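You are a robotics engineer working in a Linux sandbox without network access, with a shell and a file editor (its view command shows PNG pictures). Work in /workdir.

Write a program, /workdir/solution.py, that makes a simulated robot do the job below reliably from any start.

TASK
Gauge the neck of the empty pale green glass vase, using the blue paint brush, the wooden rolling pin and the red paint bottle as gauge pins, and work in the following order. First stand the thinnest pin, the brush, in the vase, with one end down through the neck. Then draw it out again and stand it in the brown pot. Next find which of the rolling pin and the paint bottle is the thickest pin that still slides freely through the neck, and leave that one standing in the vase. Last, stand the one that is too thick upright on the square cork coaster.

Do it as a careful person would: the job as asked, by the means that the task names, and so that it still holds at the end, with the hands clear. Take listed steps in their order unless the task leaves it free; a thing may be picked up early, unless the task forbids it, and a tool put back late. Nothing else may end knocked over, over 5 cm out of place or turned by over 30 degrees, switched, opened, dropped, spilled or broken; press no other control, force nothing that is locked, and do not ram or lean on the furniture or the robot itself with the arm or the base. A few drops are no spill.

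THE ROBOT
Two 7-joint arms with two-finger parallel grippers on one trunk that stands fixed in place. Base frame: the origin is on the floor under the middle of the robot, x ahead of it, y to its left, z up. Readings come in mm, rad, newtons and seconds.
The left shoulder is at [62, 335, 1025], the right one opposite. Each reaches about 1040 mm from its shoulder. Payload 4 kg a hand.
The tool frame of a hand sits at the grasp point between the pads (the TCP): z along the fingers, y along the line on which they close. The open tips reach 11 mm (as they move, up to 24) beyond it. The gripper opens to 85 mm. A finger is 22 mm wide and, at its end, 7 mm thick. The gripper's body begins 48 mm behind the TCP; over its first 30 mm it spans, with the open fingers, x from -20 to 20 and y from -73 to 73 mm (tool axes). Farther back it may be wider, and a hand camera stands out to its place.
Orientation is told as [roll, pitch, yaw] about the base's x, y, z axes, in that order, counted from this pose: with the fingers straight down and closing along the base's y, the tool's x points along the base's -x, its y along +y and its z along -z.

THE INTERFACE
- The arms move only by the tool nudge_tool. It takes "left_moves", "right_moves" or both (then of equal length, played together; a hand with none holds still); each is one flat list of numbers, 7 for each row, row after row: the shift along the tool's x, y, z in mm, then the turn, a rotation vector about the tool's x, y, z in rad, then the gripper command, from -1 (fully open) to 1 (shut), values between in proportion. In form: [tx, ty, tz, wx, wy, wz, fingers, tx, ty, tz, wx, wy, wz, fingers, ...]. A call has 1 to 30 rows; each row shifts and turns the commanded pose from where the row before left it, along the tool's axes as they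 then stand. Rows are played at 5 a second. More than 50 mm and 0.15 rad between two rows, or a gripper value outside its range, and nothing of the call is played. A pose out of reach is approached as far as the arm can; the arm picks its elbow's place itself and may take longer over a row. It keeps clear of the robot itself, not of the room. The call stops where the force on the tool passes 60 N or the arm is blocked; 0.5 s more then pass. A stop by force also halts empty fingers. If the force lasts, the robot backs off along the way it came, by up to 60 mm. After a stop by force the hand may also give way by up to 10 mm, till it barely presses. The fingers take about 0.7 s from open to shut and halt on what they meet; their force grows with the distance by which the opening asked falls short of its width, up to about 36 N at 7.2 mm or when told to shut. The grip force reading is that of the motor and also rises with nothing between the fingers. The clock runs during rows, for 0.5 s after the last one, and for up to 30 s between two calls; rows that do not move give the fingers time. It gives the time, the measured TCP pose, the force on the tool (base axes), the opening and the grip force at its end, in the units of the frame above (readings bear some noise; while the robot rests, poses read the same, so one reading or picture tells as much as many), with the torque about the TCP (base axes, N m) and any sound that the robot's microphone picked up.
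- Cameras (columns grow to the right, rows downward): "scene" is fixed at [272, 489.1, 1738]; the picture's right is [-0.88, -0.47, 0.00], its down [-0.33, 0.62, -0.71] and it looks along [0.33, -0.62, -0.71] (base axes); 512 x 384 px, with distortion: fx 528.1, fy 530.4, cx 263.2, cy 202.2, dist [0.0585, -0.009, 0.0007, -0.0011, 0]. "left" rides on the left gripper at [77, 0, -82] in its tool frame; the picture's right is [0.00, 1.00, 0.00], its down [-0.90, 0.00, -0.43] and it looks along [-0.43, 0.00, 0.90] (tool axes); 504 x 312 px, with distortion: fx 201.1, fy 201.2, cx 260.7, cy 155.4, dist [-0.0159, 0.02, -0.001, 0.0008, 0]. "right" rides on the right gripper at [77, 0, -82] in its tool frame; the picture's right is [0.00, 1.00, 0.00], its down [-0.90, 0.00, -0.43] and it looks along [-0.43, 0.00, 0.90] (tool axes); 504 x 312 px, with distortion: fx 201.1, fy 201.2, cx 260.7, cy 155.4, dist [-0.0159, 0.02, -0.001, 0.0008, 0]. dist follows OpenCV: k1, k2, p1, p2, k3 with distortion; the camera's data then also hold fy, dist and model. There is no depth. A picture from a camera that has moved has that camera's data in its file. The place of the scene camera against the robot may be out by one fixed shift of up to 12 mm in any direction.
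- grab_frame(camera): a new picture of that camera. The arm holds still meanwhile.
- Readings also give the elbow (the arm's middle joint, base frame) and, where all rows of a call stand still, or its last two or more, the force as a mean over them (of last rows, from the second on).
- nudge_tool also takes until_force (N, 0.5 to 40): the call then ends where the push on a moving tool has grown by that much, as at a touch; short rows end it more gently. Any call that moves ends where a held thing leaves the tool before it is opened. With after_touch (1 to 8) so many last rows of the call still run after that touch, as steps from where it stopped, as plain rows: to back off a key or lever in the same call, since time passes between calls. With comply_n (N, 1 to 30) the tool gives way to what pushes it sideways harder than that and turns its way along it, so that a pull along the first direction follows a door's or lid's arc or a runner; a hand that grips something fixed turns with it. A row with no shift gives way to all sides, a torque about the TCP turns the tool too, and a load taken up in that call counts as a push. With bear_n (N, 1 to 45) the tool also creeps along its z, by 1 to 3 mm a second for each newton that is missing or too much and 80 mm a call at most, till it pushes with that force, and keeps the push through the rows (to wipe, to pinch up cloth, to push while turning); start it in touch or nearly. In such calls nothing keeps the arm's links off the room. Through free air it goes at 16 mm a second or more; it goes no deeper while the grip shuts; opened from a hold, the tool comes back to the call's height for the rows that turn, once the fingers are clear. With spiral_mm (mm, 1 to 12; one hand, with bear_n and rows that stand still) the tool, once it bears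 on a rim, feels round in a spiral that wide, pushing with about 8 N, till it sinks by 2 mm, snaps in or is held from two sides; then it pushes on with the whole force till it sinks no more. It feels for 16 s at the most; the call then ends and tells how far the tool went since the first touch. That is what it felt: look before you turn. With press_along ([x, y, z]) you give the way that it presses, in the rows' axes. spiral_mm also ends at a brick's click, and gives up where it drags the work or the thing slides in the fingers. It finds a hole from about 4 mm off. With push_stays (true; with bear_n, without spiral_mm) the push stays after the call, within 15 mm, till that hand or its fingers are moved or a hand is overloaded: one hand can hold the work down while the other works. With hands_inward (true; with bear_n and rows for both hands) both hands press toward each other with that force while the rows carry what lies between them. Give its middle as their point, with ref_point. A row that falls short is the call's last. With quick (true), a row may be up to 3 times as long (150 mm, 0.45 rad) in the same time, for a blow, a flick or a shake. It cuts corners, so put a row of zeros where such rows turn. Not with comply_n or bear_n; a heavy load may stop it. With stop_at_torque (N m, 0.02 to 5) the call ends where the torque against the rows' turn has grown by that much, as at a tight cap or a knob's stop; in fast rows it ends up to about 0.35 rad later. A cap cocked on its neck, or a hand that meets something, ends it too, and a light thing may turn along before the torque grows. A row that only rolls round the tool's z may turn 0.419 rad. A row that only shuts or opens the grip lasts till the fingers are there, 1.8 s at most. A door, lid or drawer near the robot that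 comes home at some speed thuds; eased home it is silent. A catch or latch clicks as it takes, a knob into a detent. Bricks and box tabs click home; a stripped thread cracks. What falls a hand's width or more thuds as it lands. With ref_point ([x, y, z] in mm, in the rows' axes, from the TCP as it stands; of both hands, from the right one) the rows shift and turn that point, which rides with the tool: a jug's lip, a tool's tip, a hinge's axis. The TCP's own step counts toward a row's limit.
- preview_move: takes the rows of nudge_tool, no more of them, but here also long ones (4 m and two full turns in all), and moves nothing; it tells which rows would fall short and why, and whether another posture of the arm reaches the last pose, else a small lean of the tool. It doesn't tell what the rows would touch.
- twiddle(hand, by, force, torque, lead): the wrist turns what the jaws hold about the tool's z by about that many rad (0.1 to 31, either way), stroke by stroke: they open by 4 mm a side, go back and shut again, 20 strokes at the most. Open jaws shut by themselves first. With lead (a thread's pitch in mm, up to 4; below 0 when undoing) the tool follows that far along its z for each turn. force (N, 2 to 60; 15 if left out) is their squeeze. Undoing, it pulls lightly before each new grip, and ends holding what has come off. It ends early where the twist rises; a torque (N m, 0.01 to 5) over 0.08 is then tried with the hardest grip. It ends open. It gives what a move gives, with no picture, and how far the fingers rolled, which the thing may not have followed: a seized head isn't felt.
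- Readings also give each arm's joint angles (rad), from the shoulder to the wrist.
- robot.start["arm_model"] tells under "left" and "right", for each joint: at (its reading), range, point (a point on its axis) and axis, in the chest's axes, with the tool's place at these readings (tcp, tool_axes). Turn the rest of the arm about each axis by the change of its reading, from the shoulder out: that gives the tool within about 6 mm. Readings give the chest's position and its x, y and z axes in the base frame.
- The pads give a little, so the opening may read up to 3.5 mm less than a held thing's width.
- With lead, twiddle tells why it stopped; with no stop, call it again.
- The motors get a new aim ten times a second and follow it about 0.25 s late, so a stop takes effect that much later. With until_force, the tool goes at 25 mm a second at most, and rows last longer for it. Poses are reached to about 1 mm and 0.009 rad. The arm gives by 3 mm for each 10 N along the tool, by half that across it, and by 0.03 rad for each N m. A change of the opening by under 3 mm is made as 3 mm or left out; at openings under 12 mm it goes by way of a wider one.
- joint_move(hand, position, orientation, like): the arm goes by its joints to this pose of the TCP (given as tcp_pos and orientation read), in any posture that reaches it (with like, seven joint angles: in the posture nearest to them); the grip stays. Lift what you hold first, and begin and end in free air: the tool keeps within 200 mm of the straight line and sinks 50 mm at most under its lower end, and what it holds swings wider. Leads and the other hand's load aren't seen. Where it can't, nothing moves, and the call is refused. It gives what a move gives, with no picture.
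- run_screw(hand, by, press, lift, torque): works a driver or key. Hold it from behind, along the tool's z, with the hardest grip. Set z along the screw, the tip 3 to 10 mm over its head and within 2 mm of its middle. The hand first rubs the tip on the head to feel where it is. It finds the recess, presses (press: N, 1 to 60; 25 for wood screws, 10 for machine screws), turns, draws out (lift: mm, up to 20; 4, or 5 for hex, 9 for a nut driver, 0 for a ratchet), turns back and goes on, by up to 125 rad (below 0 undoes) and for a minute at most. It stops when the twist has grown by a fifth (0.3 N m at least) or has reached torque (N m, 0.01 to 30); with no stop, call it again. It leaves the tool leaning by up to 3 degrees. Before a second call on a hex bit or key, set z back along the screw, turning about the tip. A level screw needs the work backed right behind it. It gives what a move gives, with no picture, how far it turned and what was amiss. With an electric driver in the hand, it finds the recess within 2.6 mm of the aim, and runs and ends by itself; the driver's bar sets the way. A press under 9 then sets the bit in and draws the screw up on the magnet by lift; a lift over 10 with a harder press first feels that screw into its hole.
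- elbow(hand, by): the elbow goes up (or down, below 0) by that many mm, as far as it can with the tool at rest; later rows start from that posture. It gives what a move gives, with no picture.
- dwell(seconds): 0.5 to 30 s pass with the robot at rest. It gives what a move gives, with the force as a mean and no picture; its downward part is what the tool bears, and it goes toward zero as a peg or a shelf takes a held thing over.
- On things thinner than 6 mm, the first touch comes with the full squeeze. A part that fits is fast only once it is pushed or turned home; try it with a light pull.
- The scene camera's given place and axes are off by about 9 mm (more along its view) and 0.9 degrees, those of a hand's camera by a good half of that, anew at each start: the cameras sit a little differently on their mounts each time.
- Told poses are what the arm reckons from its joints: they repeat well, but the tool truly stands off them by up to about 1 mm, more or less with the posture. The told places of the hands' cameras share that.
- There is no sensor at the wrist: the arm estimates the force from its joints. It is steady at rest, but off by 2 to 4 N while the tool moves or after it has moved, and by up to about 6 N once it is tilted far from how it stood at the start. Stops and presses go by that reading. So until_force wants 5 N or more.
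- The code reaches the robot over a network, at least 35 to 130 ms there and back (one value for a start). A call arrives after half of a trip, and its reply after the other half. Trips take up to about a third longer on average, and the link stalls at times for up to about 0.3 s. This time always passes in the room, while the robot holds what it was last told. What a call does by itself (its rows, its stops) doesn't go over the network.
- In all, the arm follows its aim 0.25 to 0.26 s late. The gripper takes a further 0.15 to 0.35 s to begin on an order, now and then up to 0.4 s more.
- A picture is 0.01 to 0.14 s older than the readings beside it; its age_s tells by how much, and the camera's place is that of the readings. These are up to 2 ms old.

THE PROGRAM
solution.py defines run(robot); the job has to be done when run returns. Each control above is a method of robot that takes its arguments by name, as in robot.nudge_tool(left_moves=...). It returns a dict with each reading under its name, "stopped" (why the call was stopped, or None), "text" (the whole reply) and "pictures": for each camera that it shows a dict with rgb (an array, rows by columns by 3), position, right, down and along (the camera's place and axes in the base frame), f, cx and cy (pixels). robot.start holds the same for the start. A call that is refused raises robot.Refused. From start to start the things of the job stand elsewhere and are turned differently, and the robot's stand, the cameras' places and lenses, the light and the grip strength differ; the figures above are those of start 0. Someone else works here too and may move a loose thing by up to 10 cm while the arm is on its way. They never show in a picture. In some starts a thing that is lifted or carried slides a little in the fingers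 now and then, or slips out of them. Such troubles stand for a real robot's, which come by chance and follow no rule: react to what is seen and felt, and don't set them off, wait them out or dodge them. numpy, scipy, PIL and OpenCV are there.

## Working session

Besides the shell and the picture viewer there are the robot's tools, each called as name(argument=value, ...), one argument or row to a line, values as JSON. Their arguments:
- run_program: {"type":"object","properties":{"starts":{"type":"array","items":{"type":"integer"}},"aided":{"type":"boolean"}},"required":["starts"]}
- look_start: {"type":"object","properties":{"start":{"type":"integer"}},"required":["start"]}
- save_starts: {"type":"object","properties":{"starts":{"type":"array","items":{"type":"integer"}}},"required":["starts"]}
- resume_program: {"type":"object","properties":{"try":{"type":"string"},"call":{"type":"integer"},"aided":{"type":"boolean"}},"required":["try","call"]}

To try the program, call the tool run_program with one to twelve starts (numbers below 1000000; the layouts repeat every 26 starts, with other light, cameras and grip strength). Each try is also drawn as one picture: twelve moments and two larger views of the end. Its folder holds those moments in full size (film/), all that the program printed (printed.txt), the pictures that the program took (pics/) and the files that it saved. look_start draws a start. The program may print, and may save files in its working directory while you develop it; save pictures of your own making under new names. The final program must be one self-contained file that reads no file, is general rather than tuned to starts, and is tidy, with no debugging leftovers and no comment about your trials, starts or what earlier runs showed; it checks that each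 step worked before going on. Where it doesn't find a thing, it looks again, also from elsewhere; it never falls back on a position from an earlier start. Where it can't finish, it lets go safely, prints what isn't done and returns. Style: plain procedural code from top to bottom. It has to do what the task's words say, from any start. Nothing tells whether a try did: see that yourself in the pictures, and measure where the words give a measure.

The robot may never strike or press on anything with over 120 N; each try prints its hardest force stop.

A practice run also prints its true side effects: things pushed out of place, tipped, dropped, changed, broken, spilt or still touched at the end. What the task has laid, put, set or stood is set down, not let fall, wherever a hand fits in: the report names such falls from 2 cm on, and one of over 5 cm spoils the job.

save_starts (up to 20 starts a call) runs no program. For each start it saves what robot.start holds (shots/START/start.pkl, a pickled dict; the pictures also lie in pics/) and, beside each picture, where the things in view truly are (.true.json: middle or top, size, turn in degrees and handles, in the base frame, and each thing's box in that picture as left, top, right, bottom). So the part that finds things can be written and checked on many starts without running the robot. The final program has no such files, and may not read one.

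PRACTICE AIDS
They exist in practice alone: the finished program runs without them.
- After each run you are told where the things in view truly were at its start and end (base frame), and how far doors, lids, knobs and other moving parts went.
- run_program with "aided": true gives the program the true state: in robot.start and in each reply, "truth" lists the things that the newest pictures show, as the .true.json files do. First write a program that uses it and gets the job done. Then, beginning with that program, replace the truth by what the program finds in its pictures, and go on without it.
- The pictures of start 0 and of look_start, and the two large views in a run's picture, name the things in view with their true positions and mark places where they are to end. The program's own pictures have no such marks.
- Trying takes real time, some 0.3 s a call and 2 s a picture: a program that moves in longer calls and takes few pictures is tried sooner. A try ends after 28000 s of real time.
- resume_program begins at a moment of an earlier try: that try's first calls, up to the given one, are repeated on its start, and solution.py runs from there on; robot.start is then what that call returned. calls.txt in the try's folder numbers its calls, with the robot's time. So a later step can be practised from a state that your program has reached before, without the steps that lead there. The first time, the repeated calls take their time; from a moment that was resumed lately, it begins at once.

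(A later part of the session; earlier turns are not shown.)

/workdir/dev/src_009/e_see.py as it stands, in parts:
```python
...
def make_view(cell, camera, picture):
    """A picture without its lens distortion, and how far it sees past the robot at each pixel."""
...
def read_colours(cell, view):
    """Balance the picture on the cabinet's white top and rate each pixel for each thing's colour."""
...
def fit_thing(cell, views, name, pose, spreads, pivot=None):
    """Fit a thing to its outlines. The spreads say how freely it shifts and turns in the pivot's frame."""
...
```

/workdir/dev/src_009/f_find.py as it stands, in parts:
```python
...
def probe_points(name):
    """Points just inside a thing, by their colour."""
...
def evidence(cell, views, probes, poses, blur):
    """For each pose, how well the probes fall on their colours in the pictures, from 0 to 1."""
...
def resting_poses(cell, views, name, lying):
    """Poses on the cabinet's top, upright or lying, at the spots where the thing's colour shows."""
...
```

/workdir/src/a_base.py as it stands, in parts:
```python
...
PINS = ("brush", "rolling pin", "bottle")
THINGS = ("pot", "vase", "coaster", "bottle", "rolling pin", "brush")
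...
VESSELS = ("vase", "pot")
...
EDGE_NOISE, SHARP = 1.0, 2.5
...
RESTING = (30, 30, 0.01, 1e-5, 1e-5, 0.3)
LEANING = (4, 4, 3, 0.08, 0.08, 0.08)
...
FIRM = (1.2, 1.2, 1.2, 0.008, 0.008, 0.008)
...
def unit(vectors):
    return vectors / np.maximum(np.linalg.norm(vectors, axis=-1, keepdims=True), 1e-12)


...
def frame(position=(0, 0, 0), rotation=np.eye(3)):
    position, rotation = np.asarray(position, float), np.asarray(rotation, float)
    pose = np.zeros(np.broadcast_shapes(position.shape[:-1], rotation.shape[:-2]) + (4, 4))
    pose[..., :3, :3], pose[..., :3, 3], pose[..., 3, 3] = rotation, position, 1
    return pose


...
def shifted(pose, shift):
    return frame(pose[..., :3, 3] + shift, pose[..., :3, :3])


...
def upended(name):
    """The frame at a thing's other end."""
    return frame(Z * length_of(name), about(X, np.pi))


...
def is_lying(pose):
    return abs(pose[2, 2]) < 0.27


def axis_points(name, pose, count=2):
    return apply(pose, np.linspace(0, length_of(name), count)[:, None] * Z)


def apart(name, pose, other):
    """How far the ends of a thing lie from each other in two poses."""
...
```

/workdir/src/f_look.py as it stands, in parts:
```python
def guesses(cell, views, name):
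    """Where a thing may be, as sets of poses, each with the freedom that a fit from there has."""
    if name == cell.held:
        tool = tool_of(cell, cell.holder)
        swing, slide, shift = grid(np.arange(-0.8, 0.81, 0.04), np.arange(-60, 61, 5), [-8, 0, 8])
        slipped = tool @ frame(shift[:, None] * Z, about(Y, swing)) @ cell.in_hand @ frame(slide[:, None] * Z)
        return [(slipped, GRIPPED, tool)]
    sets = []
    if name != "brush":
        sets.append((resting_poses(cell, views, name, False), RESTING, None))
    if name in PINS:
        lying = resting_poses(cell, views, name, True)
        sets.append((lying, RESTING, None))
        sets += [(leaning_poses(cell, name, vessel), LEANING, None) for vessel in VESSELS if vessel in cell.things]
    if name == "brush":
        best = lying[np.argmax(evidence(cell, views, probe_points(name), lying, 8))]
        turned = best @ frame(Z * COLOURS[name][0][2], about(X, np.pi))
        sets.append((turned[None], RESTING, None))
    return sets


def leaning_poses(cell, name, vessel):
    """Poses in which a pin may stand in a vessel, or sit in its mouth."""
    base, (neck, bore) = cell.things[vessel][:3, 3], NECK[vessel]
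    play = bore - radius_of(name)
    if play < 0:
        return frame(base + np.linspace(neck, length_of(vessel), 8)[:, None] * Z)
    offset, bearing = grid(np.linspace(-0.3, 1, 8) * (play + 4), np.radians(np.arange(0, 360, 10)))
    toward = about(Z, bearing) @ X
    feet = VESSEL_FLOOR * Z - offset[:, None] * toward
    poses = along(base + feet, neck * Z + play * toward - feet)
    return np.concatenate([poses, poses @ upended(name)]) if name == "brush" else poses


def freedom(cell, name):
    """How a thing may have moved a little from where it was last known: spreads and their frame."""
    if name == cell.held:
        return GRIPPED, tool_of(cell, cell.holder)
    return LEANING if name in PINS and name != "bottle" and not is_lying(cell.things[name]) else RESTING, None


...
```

View /workdir/dev/v.png

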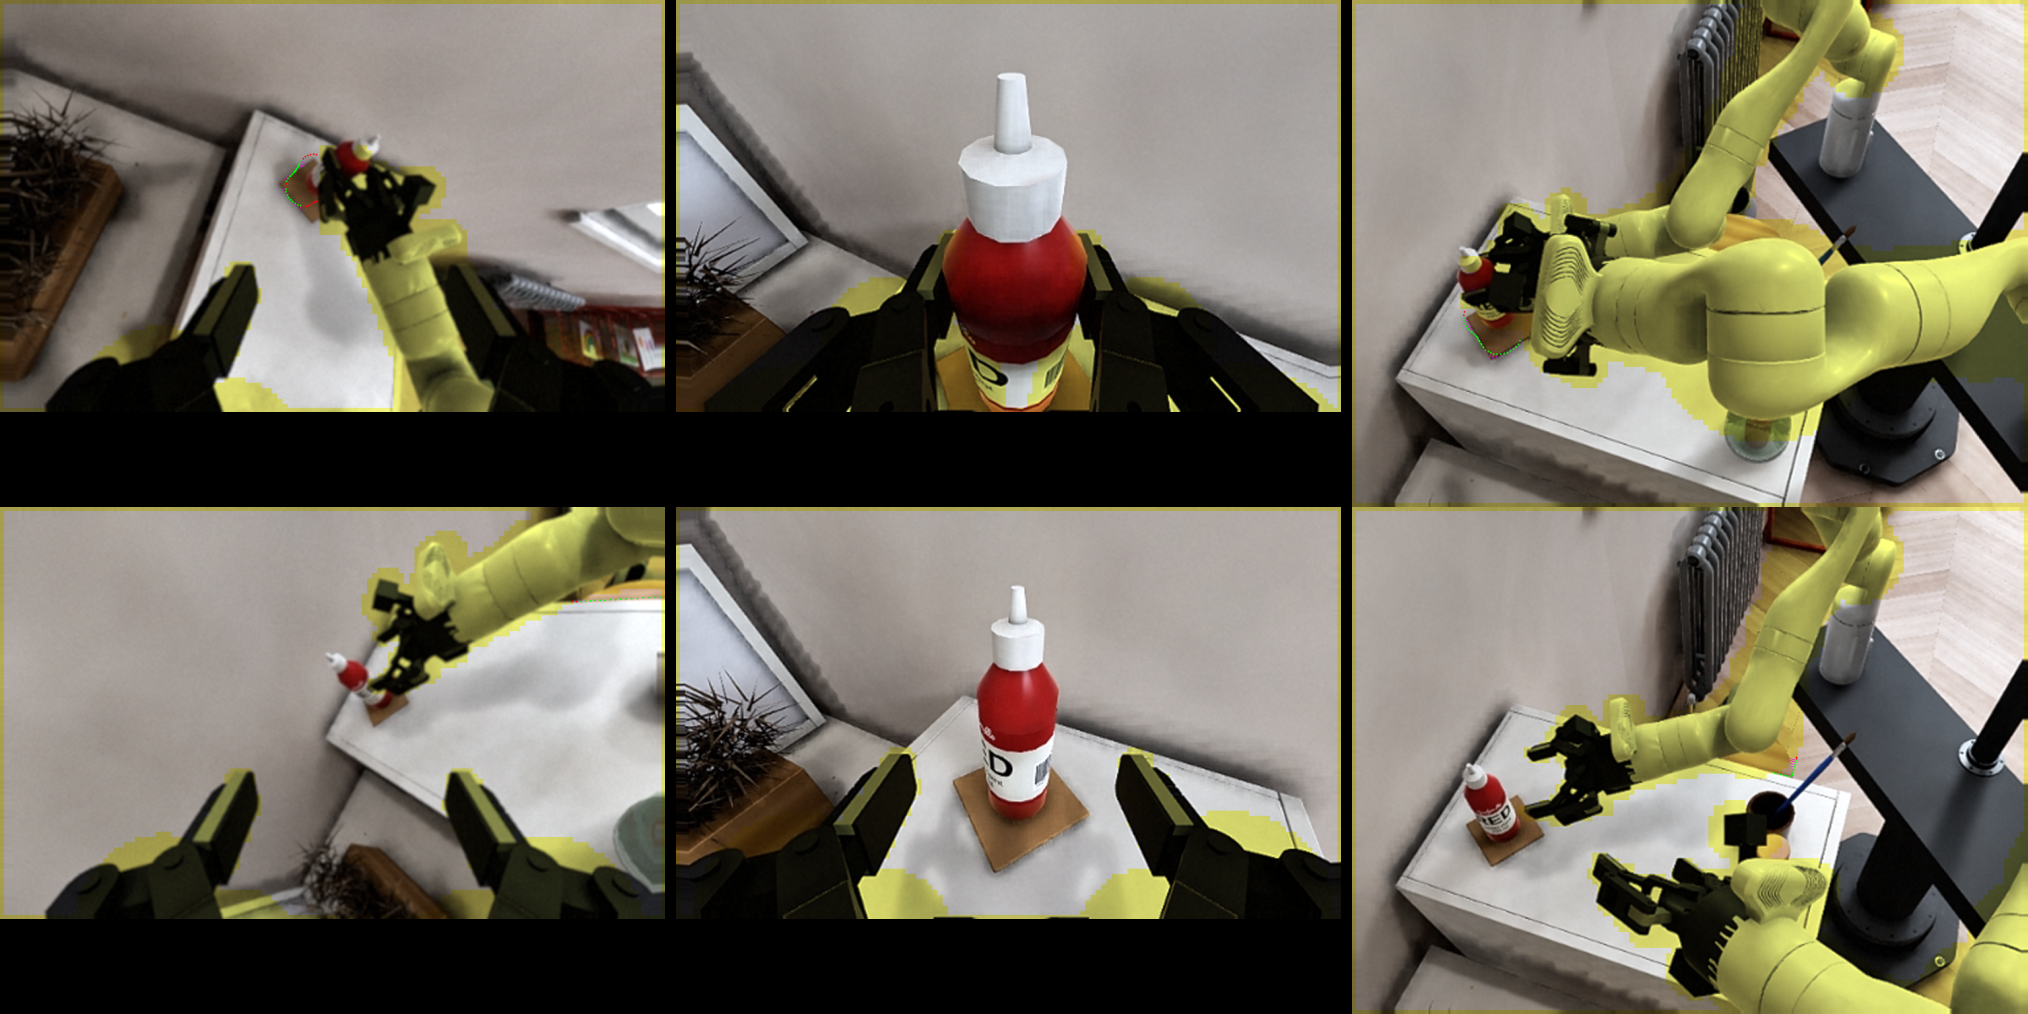

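```bash
cd /workdir; cat > dev/t9.py <<'E'
import os
os.environ['OMP_NUM_THREADS']=os.environ['OPENBLAS_NUM_THREADS']='1'
exec(open('/workdir/dev/common.py').read())
cv2.setNumThreads(1)
def one(run):
    Ls=pickle.load(open(f'/workdir/runs/{run}/looks.pkl','rb'));good={};out=[];rng=np.random.default_rng(1)
    for i,L in enumerate(Ls):
        cell=SimpleNamespace(**L['state'],robot=None)
        views=[read_colours(cell,make_view(cell,c,p)) for c,p in L['pics']]
        prior=dict(cell.things)
        ok=lambda n,P: n in L['truth'] and np.linalg.norm(axis_points(n,P,3)[1]-L['truth'][n]['centre'])<8
        for n in THINGS:
            if n in L['after'] and ok(n,L['after'][n]): good[n]=L['after'][n]
            elif n in L['truth'] and n in good and not ok(n,good[n]): good.pop(n)
        cell.things.update(good)
        for n in THINGS:
            if n==cell.held or n not in good: continue
            fits=[]
            for poses,spreads,pivot in guesses(cell,views,n):
                sc=evidence(cell,views,probe_points(n),poses,8)
                if sc.max()>0.4: f=fit_thing(cell,views,n,poses[np.argmax(sc)],spreads,pivot);f.ev=sc.max();fits.append(f)
            G=good[n];priors=[('true',G)]
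            if n in prior and apart(n,prior[n],G)>12: priors.append(('real',prior[n]))
            a=rng.uniform(0,6.28);priors.append(('any',shifted(G,rng.uniform(15,100)*np.array([np.cos(a),np.sin(a),0]))))
            if n in PINS and is_lying(G): priors.append(('axial',shifted(G,rng.uniform(15,100)*rng.choice([-1,1])*unit(G[:3,2]*[1,1,0])+rng.normal(size=3)*[1,1,0])))
            for kind,P in priors:
                cell.things[n]=P;spreads,pivot=freedom(cell,n)
                loose=fit_thing(cell,views,n,P,spreads,pivot);kept=fit_thing(cell,views,n,P,np.minimum(spreads,FIRM),pivot)
                cell.things[n]=G
                out.append(dict(run=run,i=i,name=n,kind=kind,prior=P,good=G,fits=fits,loose=loose,kept=kept,others={m:p for m,p in cell.things.items() if m!=n},held=cell.held,cabinet=cell.cabinet))
    pickle.dump(out,open(f'/workdir/dev/fits/{run}.pkl','wb'));return run
if __name__=='__main__':
    from multiprocessing import Pool
    os.makedirs('/workdir/dev/fits',exist_ok=True)
    with Pool(2) as p:
        for r in p.imap_unordered(one,sys.argv[1:]): print(r,flush=True)
E
time python dev/t9.py $(cd runs; ls -d 012_*)
```

```text
012_start0
012_start1
012_start10
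012_start11
012_start2
012_start3
012_start4
012_start5
012_start6
012_start7
012_start8
012_start9
real	3m15.741s
user	6m3.513s
sys	0m12.126s
```

```bash
cd /workdir; cat > dev/t10.py <<'E'
exec(open('/workdir/dev/common.py').read())
from collections import Counter
D=[d for f in sorted(glob.glob('/workdir/dev/fits/*.pkl')) for d in pickle.load(open(f,'rb'))]
def old(d):
    k=d['kept'];fits=d['fits']+[d['loose']]
    r=[f for f in fits if f.score>max(k.score,0)+10 and f.support>0.45 and (f.doubt<SHARP or k.score<-5)]
    f=max(r,key=lambda f:f.score,default=k)
    return (f.pose,f.doubt if f is not k else d['loose'].doubt) if f.support>0.4 else None
def judge(rule,show=()):
    C=Counter()
    for d in D:
        r=rule(d);n=d['name']
        if r is None: o='unseen'
        else:
            e=apart(n,r[0],d['good']);sharp=r[1]<SHARP
            o=('ok' if e<10 else 'WRONG' if apart(n,r[0],d['prior'])>12 else 'stale')+('' if sharp else '~')
        C[d['kind'],o]+=1
        if (d['kind'],o) in show:
            ff=lambda f: f"s{f.support:.2f} c{f.score:.0f} d{f.doubt:.1f} e{apart(n,f.pose,d['good']):.0f}"
            print(d['run'][4:],d['i'],n,d['kind'],o,f"off{apart(n,d['prior'],d['good']):.0f}",'K',ff(d['kept']),'L',ff(d['loose']),'G',' | '.join(ff(f) for f in d['fits']))
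    for k in('true','real','any','axial'): print(k,{o:c for (kk,o),c in sorted(C.items()) if kk==k})
if __name__=='__main__':
    judge(old,[(k,o) for k in('true','real') for o in('WRONG','WRONG~','stale')]+[('any','WRONG')])
E
python dev/t10.py
```

```text
start0 26 rolling pin any WRONG off48 K s0.48 c58 d1.2 e47 L s0.63 c120 d2.1 e52 G s0.04 c-112 d1.5 e544 | s0.65 c128 d1.7 e38
start0 27 brush any WRONG off39 K s0.45 c34 d1.2 e39 L s0.47 c41 d5.6 e37 G s0.76 c90 d2.3 e263 | s0.89 c118 d5.1 e228 | s0.70 c86 d3.6 e271
start0 34 brush any WRONG off30 K s0.00 c-74 d1.5 e30 L s0.20 c-28 d7.8 e48 G s0.67 c42 d1.6 e235 | s0.71 c30 d6.2 e227 | s0.60 c39 d1.6 e263
start1 41 pot any WRONG off98 K s0.00 c-44 d1.2 e98 L s0.00 c-44 d30.0 e98 G s0.46 c13 d1.3 e250
start1 46 pot true WRONG off0 K s0.00 c0 d1.2 e0 L s0.00 c0 d30.0 e0 G s0.49 c18 d1.0 e403
start1 46 pot any WRONG off43 K s0.00 c-12 d1.2 e43 L s0.00 c-12 d30.0 e43 G s0.49 c18 d1.0 e403
start1 47 pot true WRONG off0 K s0.00 c0 d1.2 e0 L s0.00 c0 d30.0 e0 G s0.48 c17 d1.0 e403
start1 47 pot real stale off403 K s0.47 c16 d0.8 e403 L s0.47 c16 d1.0 e403 G s0.48 c17 d1.0 e403
start1 47 pot any WRONG off89 K s0.00 c0 d1.2 e89 L s0.00 c0 d30.0 e89 G s0.48 c17 d1.0 e403
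start1 48 pot real stale off403 K s0.45 c14 d0.8 e403 L s0.45 c14 d1.0 e403 G s0.31 c-2 d1.9 e223
start1 49 brush any WRONG off85 K s0.00 c-52 d1.5 e85 L s0.42 c13 d7.1 e85 G s0.76 c48 d1.7 e226 | s0.00 c-8 d10.0 e292 | s0.77 c46 d6.3 e6 | s0.60 c28 d1.7 e251
start1 50 brush any WRONG off85 K s0.02 c-40 d1.4 e85 L s0.18 c-20 d7.9 e87 G s0.76 c48 d1.6 e226 | s0.00 c-8 d10.0 e292 | s0.77 c46 d6.2 e6 | s0.61 c30 d1.7 e251
start1 51 pot any WRONG off83 K s0.00 c-8 d1.2 e83 L s0.00 c-8 d30.0 e83 G s0.45 c12 d1.1 e380
start1 51 brush any WRONG off98 K s0.00 c-31 d1.5 e98 L s0.00 c-31 d10.0 e98 G s0.76 c48 d1.7 e225 | s0.00 c-8 d10.0 e292 | s0.77 c46 d6.3 e6 | s0.59 c28 d1.7 e251
start1 52 rolling pin true WRONG off0 K s0.15 c2 d1.6 e1 L s0.12 c2 d7.8 e2 G s0.15 c-0 d3.2 e309 | s0.68 c24 d2.2 e410 | s0.15 c6 d7.8 e7 | s0.05 c-38 d9.9 e162
start1 52 rolling pin any WRONG off94 K s0.00 c-20 d1.6 e94 L s0.00 c-20 d11.9 e94 G s0.15 c-0 d3.2 e309 | s0.68 c24 d2.2 e410 | s0.15 c6 d7.8 e7 | s0.05 c-38 d9.9 e162
start1 52 brush any WRONG off48 K s0.00 c-38 d1.5 e48 L s0.07 c-28 d8.4 e51 G s0.76 c48 d1.7 e225 | s0.00 c-8 d10.0 e292 | s0.77 c46 d6.3 e6 | s0.61 c30 d1.7 e251
start1 53 rolling pin true WRONG off0 K s0.15 c2 d1.6 e1 L s0.12 c2 d7.8 e2 G s0.00 c-12 d30.0 e288 | s0.68 c24 d2.2 e410 | s0.17 c6 d7.8 e7 | s0.12 c-30 d6.7 e176
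start1 53 rolling pin real stale off410 K s0.68 c23 d1.2 e410 L s0.65 c22 d2.3 e411 G s0.00 c-12 d30.0 e288 | s0.68 c24 d2.2 e410 | s0.17 c6 d7.8 e7 | s0.12 c-30 d6.7 e176
start1 53 rolling pin any WRONG off49 K s0.00 c-44 d1.6 e49 L s0.00 c-44 d11.9 e49 G s0.00 c-12 d30.0 e288 | s0.68 c24 d2.2 e410 | s0.17 c6 d7.8 e7 | s0.12 c-30 d6.7 e176
start1 53 brush any WRONG off51 K s0.00 c-37 d1.5 e51 L s0.09 c-26 d8.2 e59 G s0.76 c48 d1.7 e225 | s0.00 c-8 d10.0 e292 | s0.77 c46 d6.3 e6 | s0.61 c29 d1.7 e252
start1 57 brush any WRONG off30 K s0.59 c31 d1.3 e30 L s0.61 c32 d7.1 e30 G s0.81 c38 d1.5 e238 | s0.94 c46 d6.8 e235 | s0.98 c48 d2.1 e224
start1 60 pot real stale off403 K s0.43 c11 d0.8 e403 L s0.42 c10 d0.9 e403 G s0.30 c-4 d2.0 e185
start1 61 brush real stale off231 K s0.72 c46 d1.1 e231 L s0.76 c48 d1.6 e226 G s0.76 c48 d1.6 e225 | s0.48 c16 d6.4 e221 | s0.61 c30 d1.4 e238
start1 61 brush any WRONG off25 K s0.00 c-32 d1.4 e23 L s0.67 c33 d7.5 e20 G s0.76 c48 d1.6 e225 | s0.48 c16 d6.4 e221 | s0.61 c30 d1.4 e238
start1 62 brush real stale off231 K s0.72 c46 d1.1 e231 L s0.70 c45 d1.7 e233 G s0.61 c29 d1.6 e238 | s0.73 c43 d3.3 e215 | s0.76 c48 d1.6 e225
start1 62 brush any WRONG off63 K s0.00 c-34 d1.5 e63 L s0.00 c-34 d10.0 e63 G s0.61 c29 d1.6 e238 | s0.73 c43 d3.3 e215 | s0.76 c48 d1.6 e225
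start1 63 brush real stale off231 K s0.71 c44 d1.1 e231 L s0.70 c45 d1.7 e233 G s0.58 c28 d1.7 e239 | s0.17 c4 d9.5 e214 | s0.70 c45 d1.7 e233
start1 63 brush any WRONG off32 K s0.00 c-54 d1.5 e32 L s0.51 c24 d7.2 e27 G s0.58 c28 d1.7 e239 | s0.17 c4 d9.5 e214 | s0.70 c45 d1.7 e233
start1 64 brush real stale off230 K s0.67 c40 d1.2 e230 L s0.70 c45 d1.7 e233 G s0.60 c32 d1.5 e240 | s0.75 c46 d6.1 e232 | s0.76 c48 d1.6 e225
start1 64 brush any WRONG off56 K s0.00 c-48 d1.5 e56 L s0.00 c-48 d10.0 e56 G s0.60 c32 d1.5 e240 | s0.75 c46 d6.1 e232 | s0.76 c48 d1.6 e225
start1 65 brush real stale off231 K s0.67 c40 d1.2 e231 L s0.70 c45 d1.7 e233 G s0.61 c32 d1.3 e240 | s0.82 c56 d6.7 e225 | s0.76 c48 d1.6 e225
start1 74 brush real WRONG~ off231 K s0.00 c-13 d1.5 e231 L s0.78 c28 d19.3 e221 G s0.78 c31 d2.8 e238 | s0.83 c30 d7.0 e237 | s0.78 c28 d19.6 e227
start10 19 rolling pin any WRONG off85 K s0.00 c-108 d1.6 e85 L s0.00 c-108 d47.5 e85 G s0.05 c-83 d1.4 e289 | s0.83 c155 d1.4 e17 | s0.00 c0 d11.9 e394
start10 23 rolling pin any WRONG off97 K s0.00 c-142 d1.5 e97 L s0.07 c-110 d14.7 e129 G s0.23 c-11 d18.1 e417 | s0.66 c96 d1.4 e27 | s0.11 c-35 d7.7 e394
start10 24 rolling pin any WRONG off89 K s0.00 c-74 d1.6 e89 L s0.00 c-74 d47.5 e89 G s0.13 c-27 d1.4 e348 | s0.70 c104 d1.3 e27 | s0.10 c-36 d7.8 e391
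start10 26 rolling pin any WRONG off93 K s0.00 c-81 d1.6 e93 L s0.04 c-70 d38.8 e88 G s0.17 c-38 d1.6 e451 | s0.53 c58 d1.7 e28 | s0.13 c-54 d4.8 e373
start10 27 rolling pin any WRONG off49 K s0.00 c-91 d1.5 e49 L s0.15 c-50 d6.3 e45 G s0.21 c-24 d1.7 e451 | s0.49 c37 d2.1 e67 | s0.12 c-66 d4.1 e368
start10 29 rolling pin any WRONG off46 K s0.43 c35 d1.2 e44 L s0.62 c104 d1.9 e27 G s0.04 c-90 d4.9 e367 | s0.58 c86 d2.5 e49
start10 45 rolling pin any WRONG off18 K s0.66 c70 d1.6 e17 L s0.94 c129 d1.8 e36 G s0.70 c78 d0.6 e6 | s0.31 c-6 d2.0 e424 | s0.70 c76 d6.9 e5 | s0.04 c-48 d11.8 e254
start10 47 rolling pin any WRONG off22 K s0.66 c72 d1.6 e21 L s0.93 c126 d1.8 e37 G s0.70 c77 d0.6 e6 | s0.30 c-4 d3.3 e429 | s0.70 c77 d6.6 e4 | s0.05 c-34 d11.7 e265
start11 22 rolling pin any WRONG off97 K s0.00 c-88 d1.5 e97 L s0.00 c-88 d43.0 e97 G s0.04 c-42 d2.4 e367 | s0.77 c190 d1.7 e16 | s0.06 c-28 d8.2 e342
start11 25 rolling pin any WRONG off73 K s0.00 c-142 d1.5 e73 L s0.00 c-142 d43.1 e73 G s0.10 c-28 d2.8 e342 | s0.68 c158 d2.0 e41 | s0.12 c-24 d4.4 e343
start11 26 rolling pin any WRONG off92 K s0.47 c68 d0.9 e89 L s0.50 c81 d1.5 e100 G s0.03 c-26 d4.4 e304 | s0.73 c159 d1.5 e18 | s0.10 c-13 d8.1 e340
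start11 27 rolling pin any WRONG off89 K s0.00 c-93 d1.5 e89 L s0.04 c-80 d32.6 e93 G s0.05 c-23 d3.4 e311 | s0.70 c143 d1.5 e21 | s0.12 c-10 d7.9 e340
start11 29 rolling pin any WRONG off65 K s0.00 c-122 d1.5 e65 L s0.00 c-122 d42.9 e65 G s0.03 c-28 d28.3 e302 | s0.67 c134 d1.6 e35 | s0.10 c-14 d8.4 e341
start11 31 rolling pin any WRONG off87 K s0.00 c-118 d1.5 e87 L s0.00 c-118 d43.0 e87 G s0.12 c-69 d2.7 e265 | s0.67 c114 d1.4 e14 | s0.00 c-3 d11.9 e346
start2 12 rolling pin any WRONG off27 K s0.28 c-13 d1.1 e22 L s0.60 c72 d4.2 e25 G s0.07 c-42 d19.2 e321 | s0.72 c92 d2.2 e31 | s0.12 c-24 d8.0 e469
start2 33 brush any WRONG off34 K s0.02 c-86 d1.5 e34 L s0.04 c-87 d7.7 e40 G s0.34 c0 d2.4 e262 | s0.57 c50 d2.3 e242 | s0.32 c-4 d5.5 e252
start2 34 brush any WRONG off30 K s0.19 c-34 d1.4 e30 L s0.59 c56 d2.7 e14 G s0.00 c0 d42.3 e564 | s0.59 c56 d2.3 e242 | s0.00 c0 d42.3 e658
start2 44 brush any WRONG off26 K s0.21 c-40 d1.3 e27 L s0.47 c35 d1.9 e30 G s0.25 c-32 d1.4 e260 | s0.61 c78 d2.5 e242
start3 14 rolling pin any WRONG off94 K s0.01 c-142 d1.6 e94 L s0.05 c-123 d6.4 e96 G s0.08 c-62 d0.9 e455 | s0.80 c126 d1.5 e28 | s0.08 c-61 d5.5 e425
start4 9 rolling pin any WRONG off47 K s0.54 c106 d1.0 e47 L s0.52 c96 d2.6 e50 G s0.57 c122 d1.3 e29
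start4 10 rolling pin any WRONG off69 K s0.41 c47 d1.0 e66 L s0.47 c80 d3.1 e60 G s0.28 c-4 d1.9 e535 | s0.55 c126 d1.4 e25
start4 11 rolling pin any WRONG off39 K s0.01 c-180 d1.5 e40 L s0.04 c-159 d8.6 e104 G s0.27 c-6 d26.7 e524 | s0.54 c122 d1.2 e27
start4 30 brush any WRONG off43 K s0.00 c-52 d1.5 e43 L s0.00 c-52 d9.7 e43 G s0.87 c54 d1.9 e250 | s0.16 c-22 d6.7 e125 | s0.40 c9 d5.2 e152 | s0.63 c22 d4.7 e275
start4 31 brush any WRONG off50 K s0.01 c-50 d1.5 e50 L s0.06 c-42 d7.8 e56 G s0.78 c50 d1.9 e250 | s0.14 c-28 d7.0 e125 | s0.42 c11 d5.5 e153 | s0.41 c8 d4.7 e275
start4 37 rolling pin true stale off0 K s0.71 c80 d1.6 e2 L s0.74 c85 d6.3 e4 G s0.79 c92 d1.3 e11 | s0.44 c22 d1.5 e271 | s0.82 c98 d4.3 e14 | s0.06 c-52 d10.9 e136
start5 21 rolling pin any WRONG off29 K s0.71 c178 d0.9 e28 L s0.77 c208 d0.9 e12 G s0.02 c-40 d29.1 e442 | s0.66 c148 d1.3 e65 | s0.09 c-61 d9.7 e345 | s0.08 c-41 d7.9 e396
start5 26 brush any WRONG off62 K s0.53 c18 d1.4 e62 L s0.42 c8 d8.6 e62 G s0.64 c22 d4.2 e268 | s0.90 c35 d3.0 e20 | s0.78 c28 d2.3 e242
start5 29 brush any WRONG off94 K s0.00 c-90 d1.5 e94 L s0.00 c-90 d9.6 e94 G s0.39 c12 d2.1 e237 | s0.95 c76 d2.4 e17 | s0.39 c11 d2.3 e246
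start5 30 brush any WRONG off43 K s0.01 c-64 d1.5 e43 L s0.08 c-50 d7.2 e49 G s0.41 c17 d1.9 e238 | s0.94 c74 d2.3 e17 | s0.44 c22 d1.7 e248
start5 31 brush any WRONG off50 K s0.02 c-95 d1.5 e50 L s0.04 c-88 d7.5 e54 G s0.13 c-32 d27.6 e406 | s0.97 c86 d2.1 e14
start5 43 brush any WRONG off69 K s0.76 c31 d1.4 e68 L s0.90 c42 d7.8 e72 G s0.76 c48 d1.7 e247 | s0.05 c-4 d10.0 e318 | s0.97 c69 d7.9 e1 | s0.95 c56 d2.0 e239
start6 19 rolling pin any WRONG off85 K s0.01 c-134 d1.4 e85 L s0.01 c-132 d41.8 e81 G s0.22 c-58 d1.4 e275 | s0.81 c172 d1.6 e19
start6 27 rolling pin any WRONG off79 K s0.34 c2 d1.1 e78 L s0.58 c72 d1.2 e57 G s0.28 c-16 d2.0 e282 | s0.63 c90 d1.6 e46
start6 28 rolling pin any WRONG off75 K s0.02 c-78 d1.4 e76 L s0.02 c-77 d32.7 e78 G s0.25 c-36 d1.0 e268 | s0.51 c59 d1.7 e70
start6 29 rolling pin any WRONG off38 K s0.01 c-90 d1.4 e38 L s0.02 c-97 d16.0 e53 G s0.26 c-32 d1.0 e268 | s0.59 c92 d1.8 e61
start6 34 rolling pin any WRONG off60 K s0.70 c157 d0.7 e59 L s0.72 c169 d0.6 e56 G s0.39 c14 d0.6 e264 | s0.85 c213 d0.9 e11
start6 38 rolling pin any WRONG off60 K s0.78 c152 d0.8 e59 L s0.81 c163 d1.3 e51 G s0.30 c-12 d0.6 e265 | s0.87 c204 d0.9 e10 | s0.26 c-4 d8.3 e338
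start7 20 rolling pin any WRONG off51 K s0.00 c-124 d1.4 e51 L s0.00 c-124 d42.2 e51 G s0.06 c-60 d1.2 e271 | s0.56 c86 d0.5 e13
start8 5 rolling pin any WRONG off74 K s0.04 c-58 d1.4 e75 L s0.08 c-56 d2.4 e57 G s0.06 c-56 d3.4 e266 | s0.89 c103 d1.9 e17 | s0.16 c-35 d6.1 e361
start8 6 rolling pin any WRONG off42 K s0.03 c-58 d1.5 e42 L s0.05 c-55 d40.9 e42 G s0.05 c-63 d3.5 e268 | s0.90 c106 d1.8 e17 | s0.18 c-32 d5.9 e359
start8 7 pot any WRONG off80 K s0.00 c-14 d1.2 e80 L s0.35 c6 d2.0 e74 G s0.54 c18 d1.3 e158
start8 31 vase any WRONG off61 K s0.03 c-16 d1.2 e61 L s0.30 c2 d2.0 e12 G s0.53 c16 d2.1 e12
start8 44 coaster any WRONG off40 K s0.01 c-36 d1.2 e40 L s0.33 c0 d4.3 e26 G s0.45 c13 d1.6 e31
start9 2 rolling pin any WRONG off82 K s0.01 c-96 d1.3 e81 L s0.04 c-86 d14.8 e100 G s0.24 c-40 d0.5 e269 | s0.70 c186 d0.9 e38 | s0.03 c-2 d11.0 e418
start9 14 rolling pin any WRONG off48 K s0.59 c80 d0.9 e47 L s0.62 c88 d2.2 e41 G s0.25 c-34 d1.2 e275 | s0.66 c96 d2.2 e30
start9 15 rolling pin any WRONG off44 K s0.00 c-73 d1.4 e44 L s0.78 c110 d0.9 e14 G s0.25 c-30 d0.9 e268 | s0.55 c64 d2.0 e58
start9 20 rolling pin any WRONG off59 K s0.05 c-139 d1.4 e60 L s0.09 c-116 d2.0 e86 G s0.27 c-26 d0.6 e268 | s0.84 c174 d1.0 e38
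start9 28 rolling pin any WRONG off83 K s0.01 c-170 d1.4 e84 L s0.12 c-102 d1.8 e89 G s0.23 c-43 d0.9 e268 | s0.61 c120 d2.1 e28
true {'WRONG': 4, 'ok': 2819, 'ok~': 229, 'stale': 1, 'unseen': 156}
real {'WRONG~': 1, 'ok': 14, 'ok~': 1, 'stale': 9, 'stale~': 7, 'unseen': 30}
any {'WRONG': 66, 'WRONG~': 120, 'ok': 2642, 'ok~': 68, 'stale~': 11, 'unseen': 302}
axial {'WRONG': 37, 'ok': 472, 'stale': 12, 'stale~': 3, 'unseen': 2}
```

```bash
cd /workdir; python - <<'P'
s=open('src/f_look.py').read()
old=s[s.index("    sets = []\n"):s.index("def leaning_poses")]
new='''    sets = [] if name == "brush" else [resting_poses(cell, views, name, False)]
    if name not in PINS:
        return [(sets[0], RESTING, None)]
    lying = resting_poses(cell, views, name, True)
    lying = lying[np.argmax(evidence(cell, views, probe_points(name), lying, 8))]
    slides = frame(np.arange(-140, 141, 4)[:, None] * Z)
    sets.append(fit_thing(cell, views, name, lying, RESTING).pose @ slides)
    if name == "brush":
        sets.append(sets[-1] @ upended(name))
    leaning = [leaning_poses(cell, name, vessel) for vessel in VESSELS if vessel in cell.things]
    return [(poses, RESTING, None) for poses in sets] + [(poses, LEANING, None) for poses in leaning]


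'''
open('src/f_look.py','w').write(s.replace(old,new))
P
time python dev/t9.py $(cd runs; ls -d 012_*) >/dev/null; cat > dev/t11.py <<'E'
exec(open('/workdir/dev/t10.py').read().replace("__main__","x"))
def make(per=10,floor=-20,sup=0.5,base=10):
    def rule(d):
        k=d['kept'];n=d['name'];fits=d['fits']+[d['loose']]
        merit=lambda f: f.score-base-apart(n,f.pose,d['prior'])/per
        r=[f for f in fits if merit(f)>max(k.score,floor) and f.support>sup and (f.doubt<SHARP or k.score<-5)]
        f=max(r,key=merit,default=k)
        return (f.pose,f.doubt if f is not k else d['loose'].doubt) if f.support>0.4 else None
    return rule
if __name__=='__main__':
  print('old');judge(old)
  for a in [(10,-20,0.5),(10,0,0.45),(6,-20,0.45),(6,-10,0.5),(4,-20,0.5)]:
    print(a);judge(make(*a))
E
python dev/t11.py
```

```text
old
true {'WRONG': 4, 'ok': 2819, 'ok~': 229, 'stale': 1, 'unseen': 156}
real {'WRONG~': 1, 'ok': 14, 'ok~': 1, 'stale': 9, 'stale~': 7, 'unseen': 30}
any {'WRONG': 41, 'WRONG~': 118, 'ok': 2673, 'ok~': 65, 'stale~': 12, 'unseen': 300}
axial {'WRONG': 8, 'ok': 505, 'stale': 7, 'stale~': 4, 'unseen': 2}
(10, -20, 0.5)
true {'ok': 2819, 'ok~': 229, 'stale': 1, 'unseen': 160}
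real {'WRONG~': 1, 'ok': 14, 'ok~': 1, 'stale': 9, 'stale~': 7, 'unseen': 30}
any {'WRONG': 23, 'WRONG~': 110, 'ok': 2655, 'ok~': 74, 'stale~': 13, 'unseen': 334}
axial {'WRONG': 7, 'ok': 506, 'stale': 7, 'stale~': 4, 'unseen': 2}
(10, 0, 0.45)
true {'ok': 2819, 'ok~': 229, 'stale': 1, 'unseen': 160}
real {'WRONG~': 1, 'ok': 14, 'ok~': 1, 'stale': 9, 'stale~': 7, 'unseen': 30}
any {'WRONG': 21, 'WRONG~': 101, 'ok': 2659, 'ok~': 74, 'stale~': 13, 'unseen': 341}
axial {'WRONG': 7, 'ok': 506, 'stale': 7, 'stale~': 4, 'unseen': 2}
(6, -20, 0.45)
true {'ok': 2819, 'ok~': 230, 'unseen': 160}
real {'WRONG~': 1, 'ok': 14, 'ok~': 1, 'stale': 9, 'stale~': 7, 'unseen': 30}
any {'WRONG': 21, 'WRONG~': 104, 'ok': 2668, 'ok~': 75, 'stale~': 15, 'unseen': 326}
axial {'WRONG': 7, 'ok': 506, 'stale': 7, 'stale~': 4, 'unseen': 2}
(6, -10, 0.5)
true {'ok': 2819, 'ok~': 230, 'unseen': 160}
real {'WRONG~': 1, 'ok': 14, 'ok~': 1, 'stale': 9, 'stale~': 7, 'unseen': 30}
any {'WRONG': 20, 'WRONG~': 91, 'ok': 2650, 'ok~': 73, 'stale~': 14, 'unseen': 361}
axial {'WRONG': 7, 'ok': 506, 'stale': 7, 'stale~': 4, 'unseen': 2}
(4, -20, 0.5)
true {'ok': 2819, 'ok~': 230, 'unseen': 160}
real {'WRONG~': 1, 'ok': 13, 'ok~': 1, 'stale': 9, 'stale~': 7, 'unseen': 31}
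any {'WRONG': 17, 'WRONG~': 73, 'ok': 2648, 'ok~': 74, 'stale~': 15, 'unseen': 382}
axial {'WRONG': 7, 'ok': 506, 'stale': 7, 'stale~': 4, 'unseen': 2}
real	3m9.101s
user	5m57.245s
sys	0m10.425s
```

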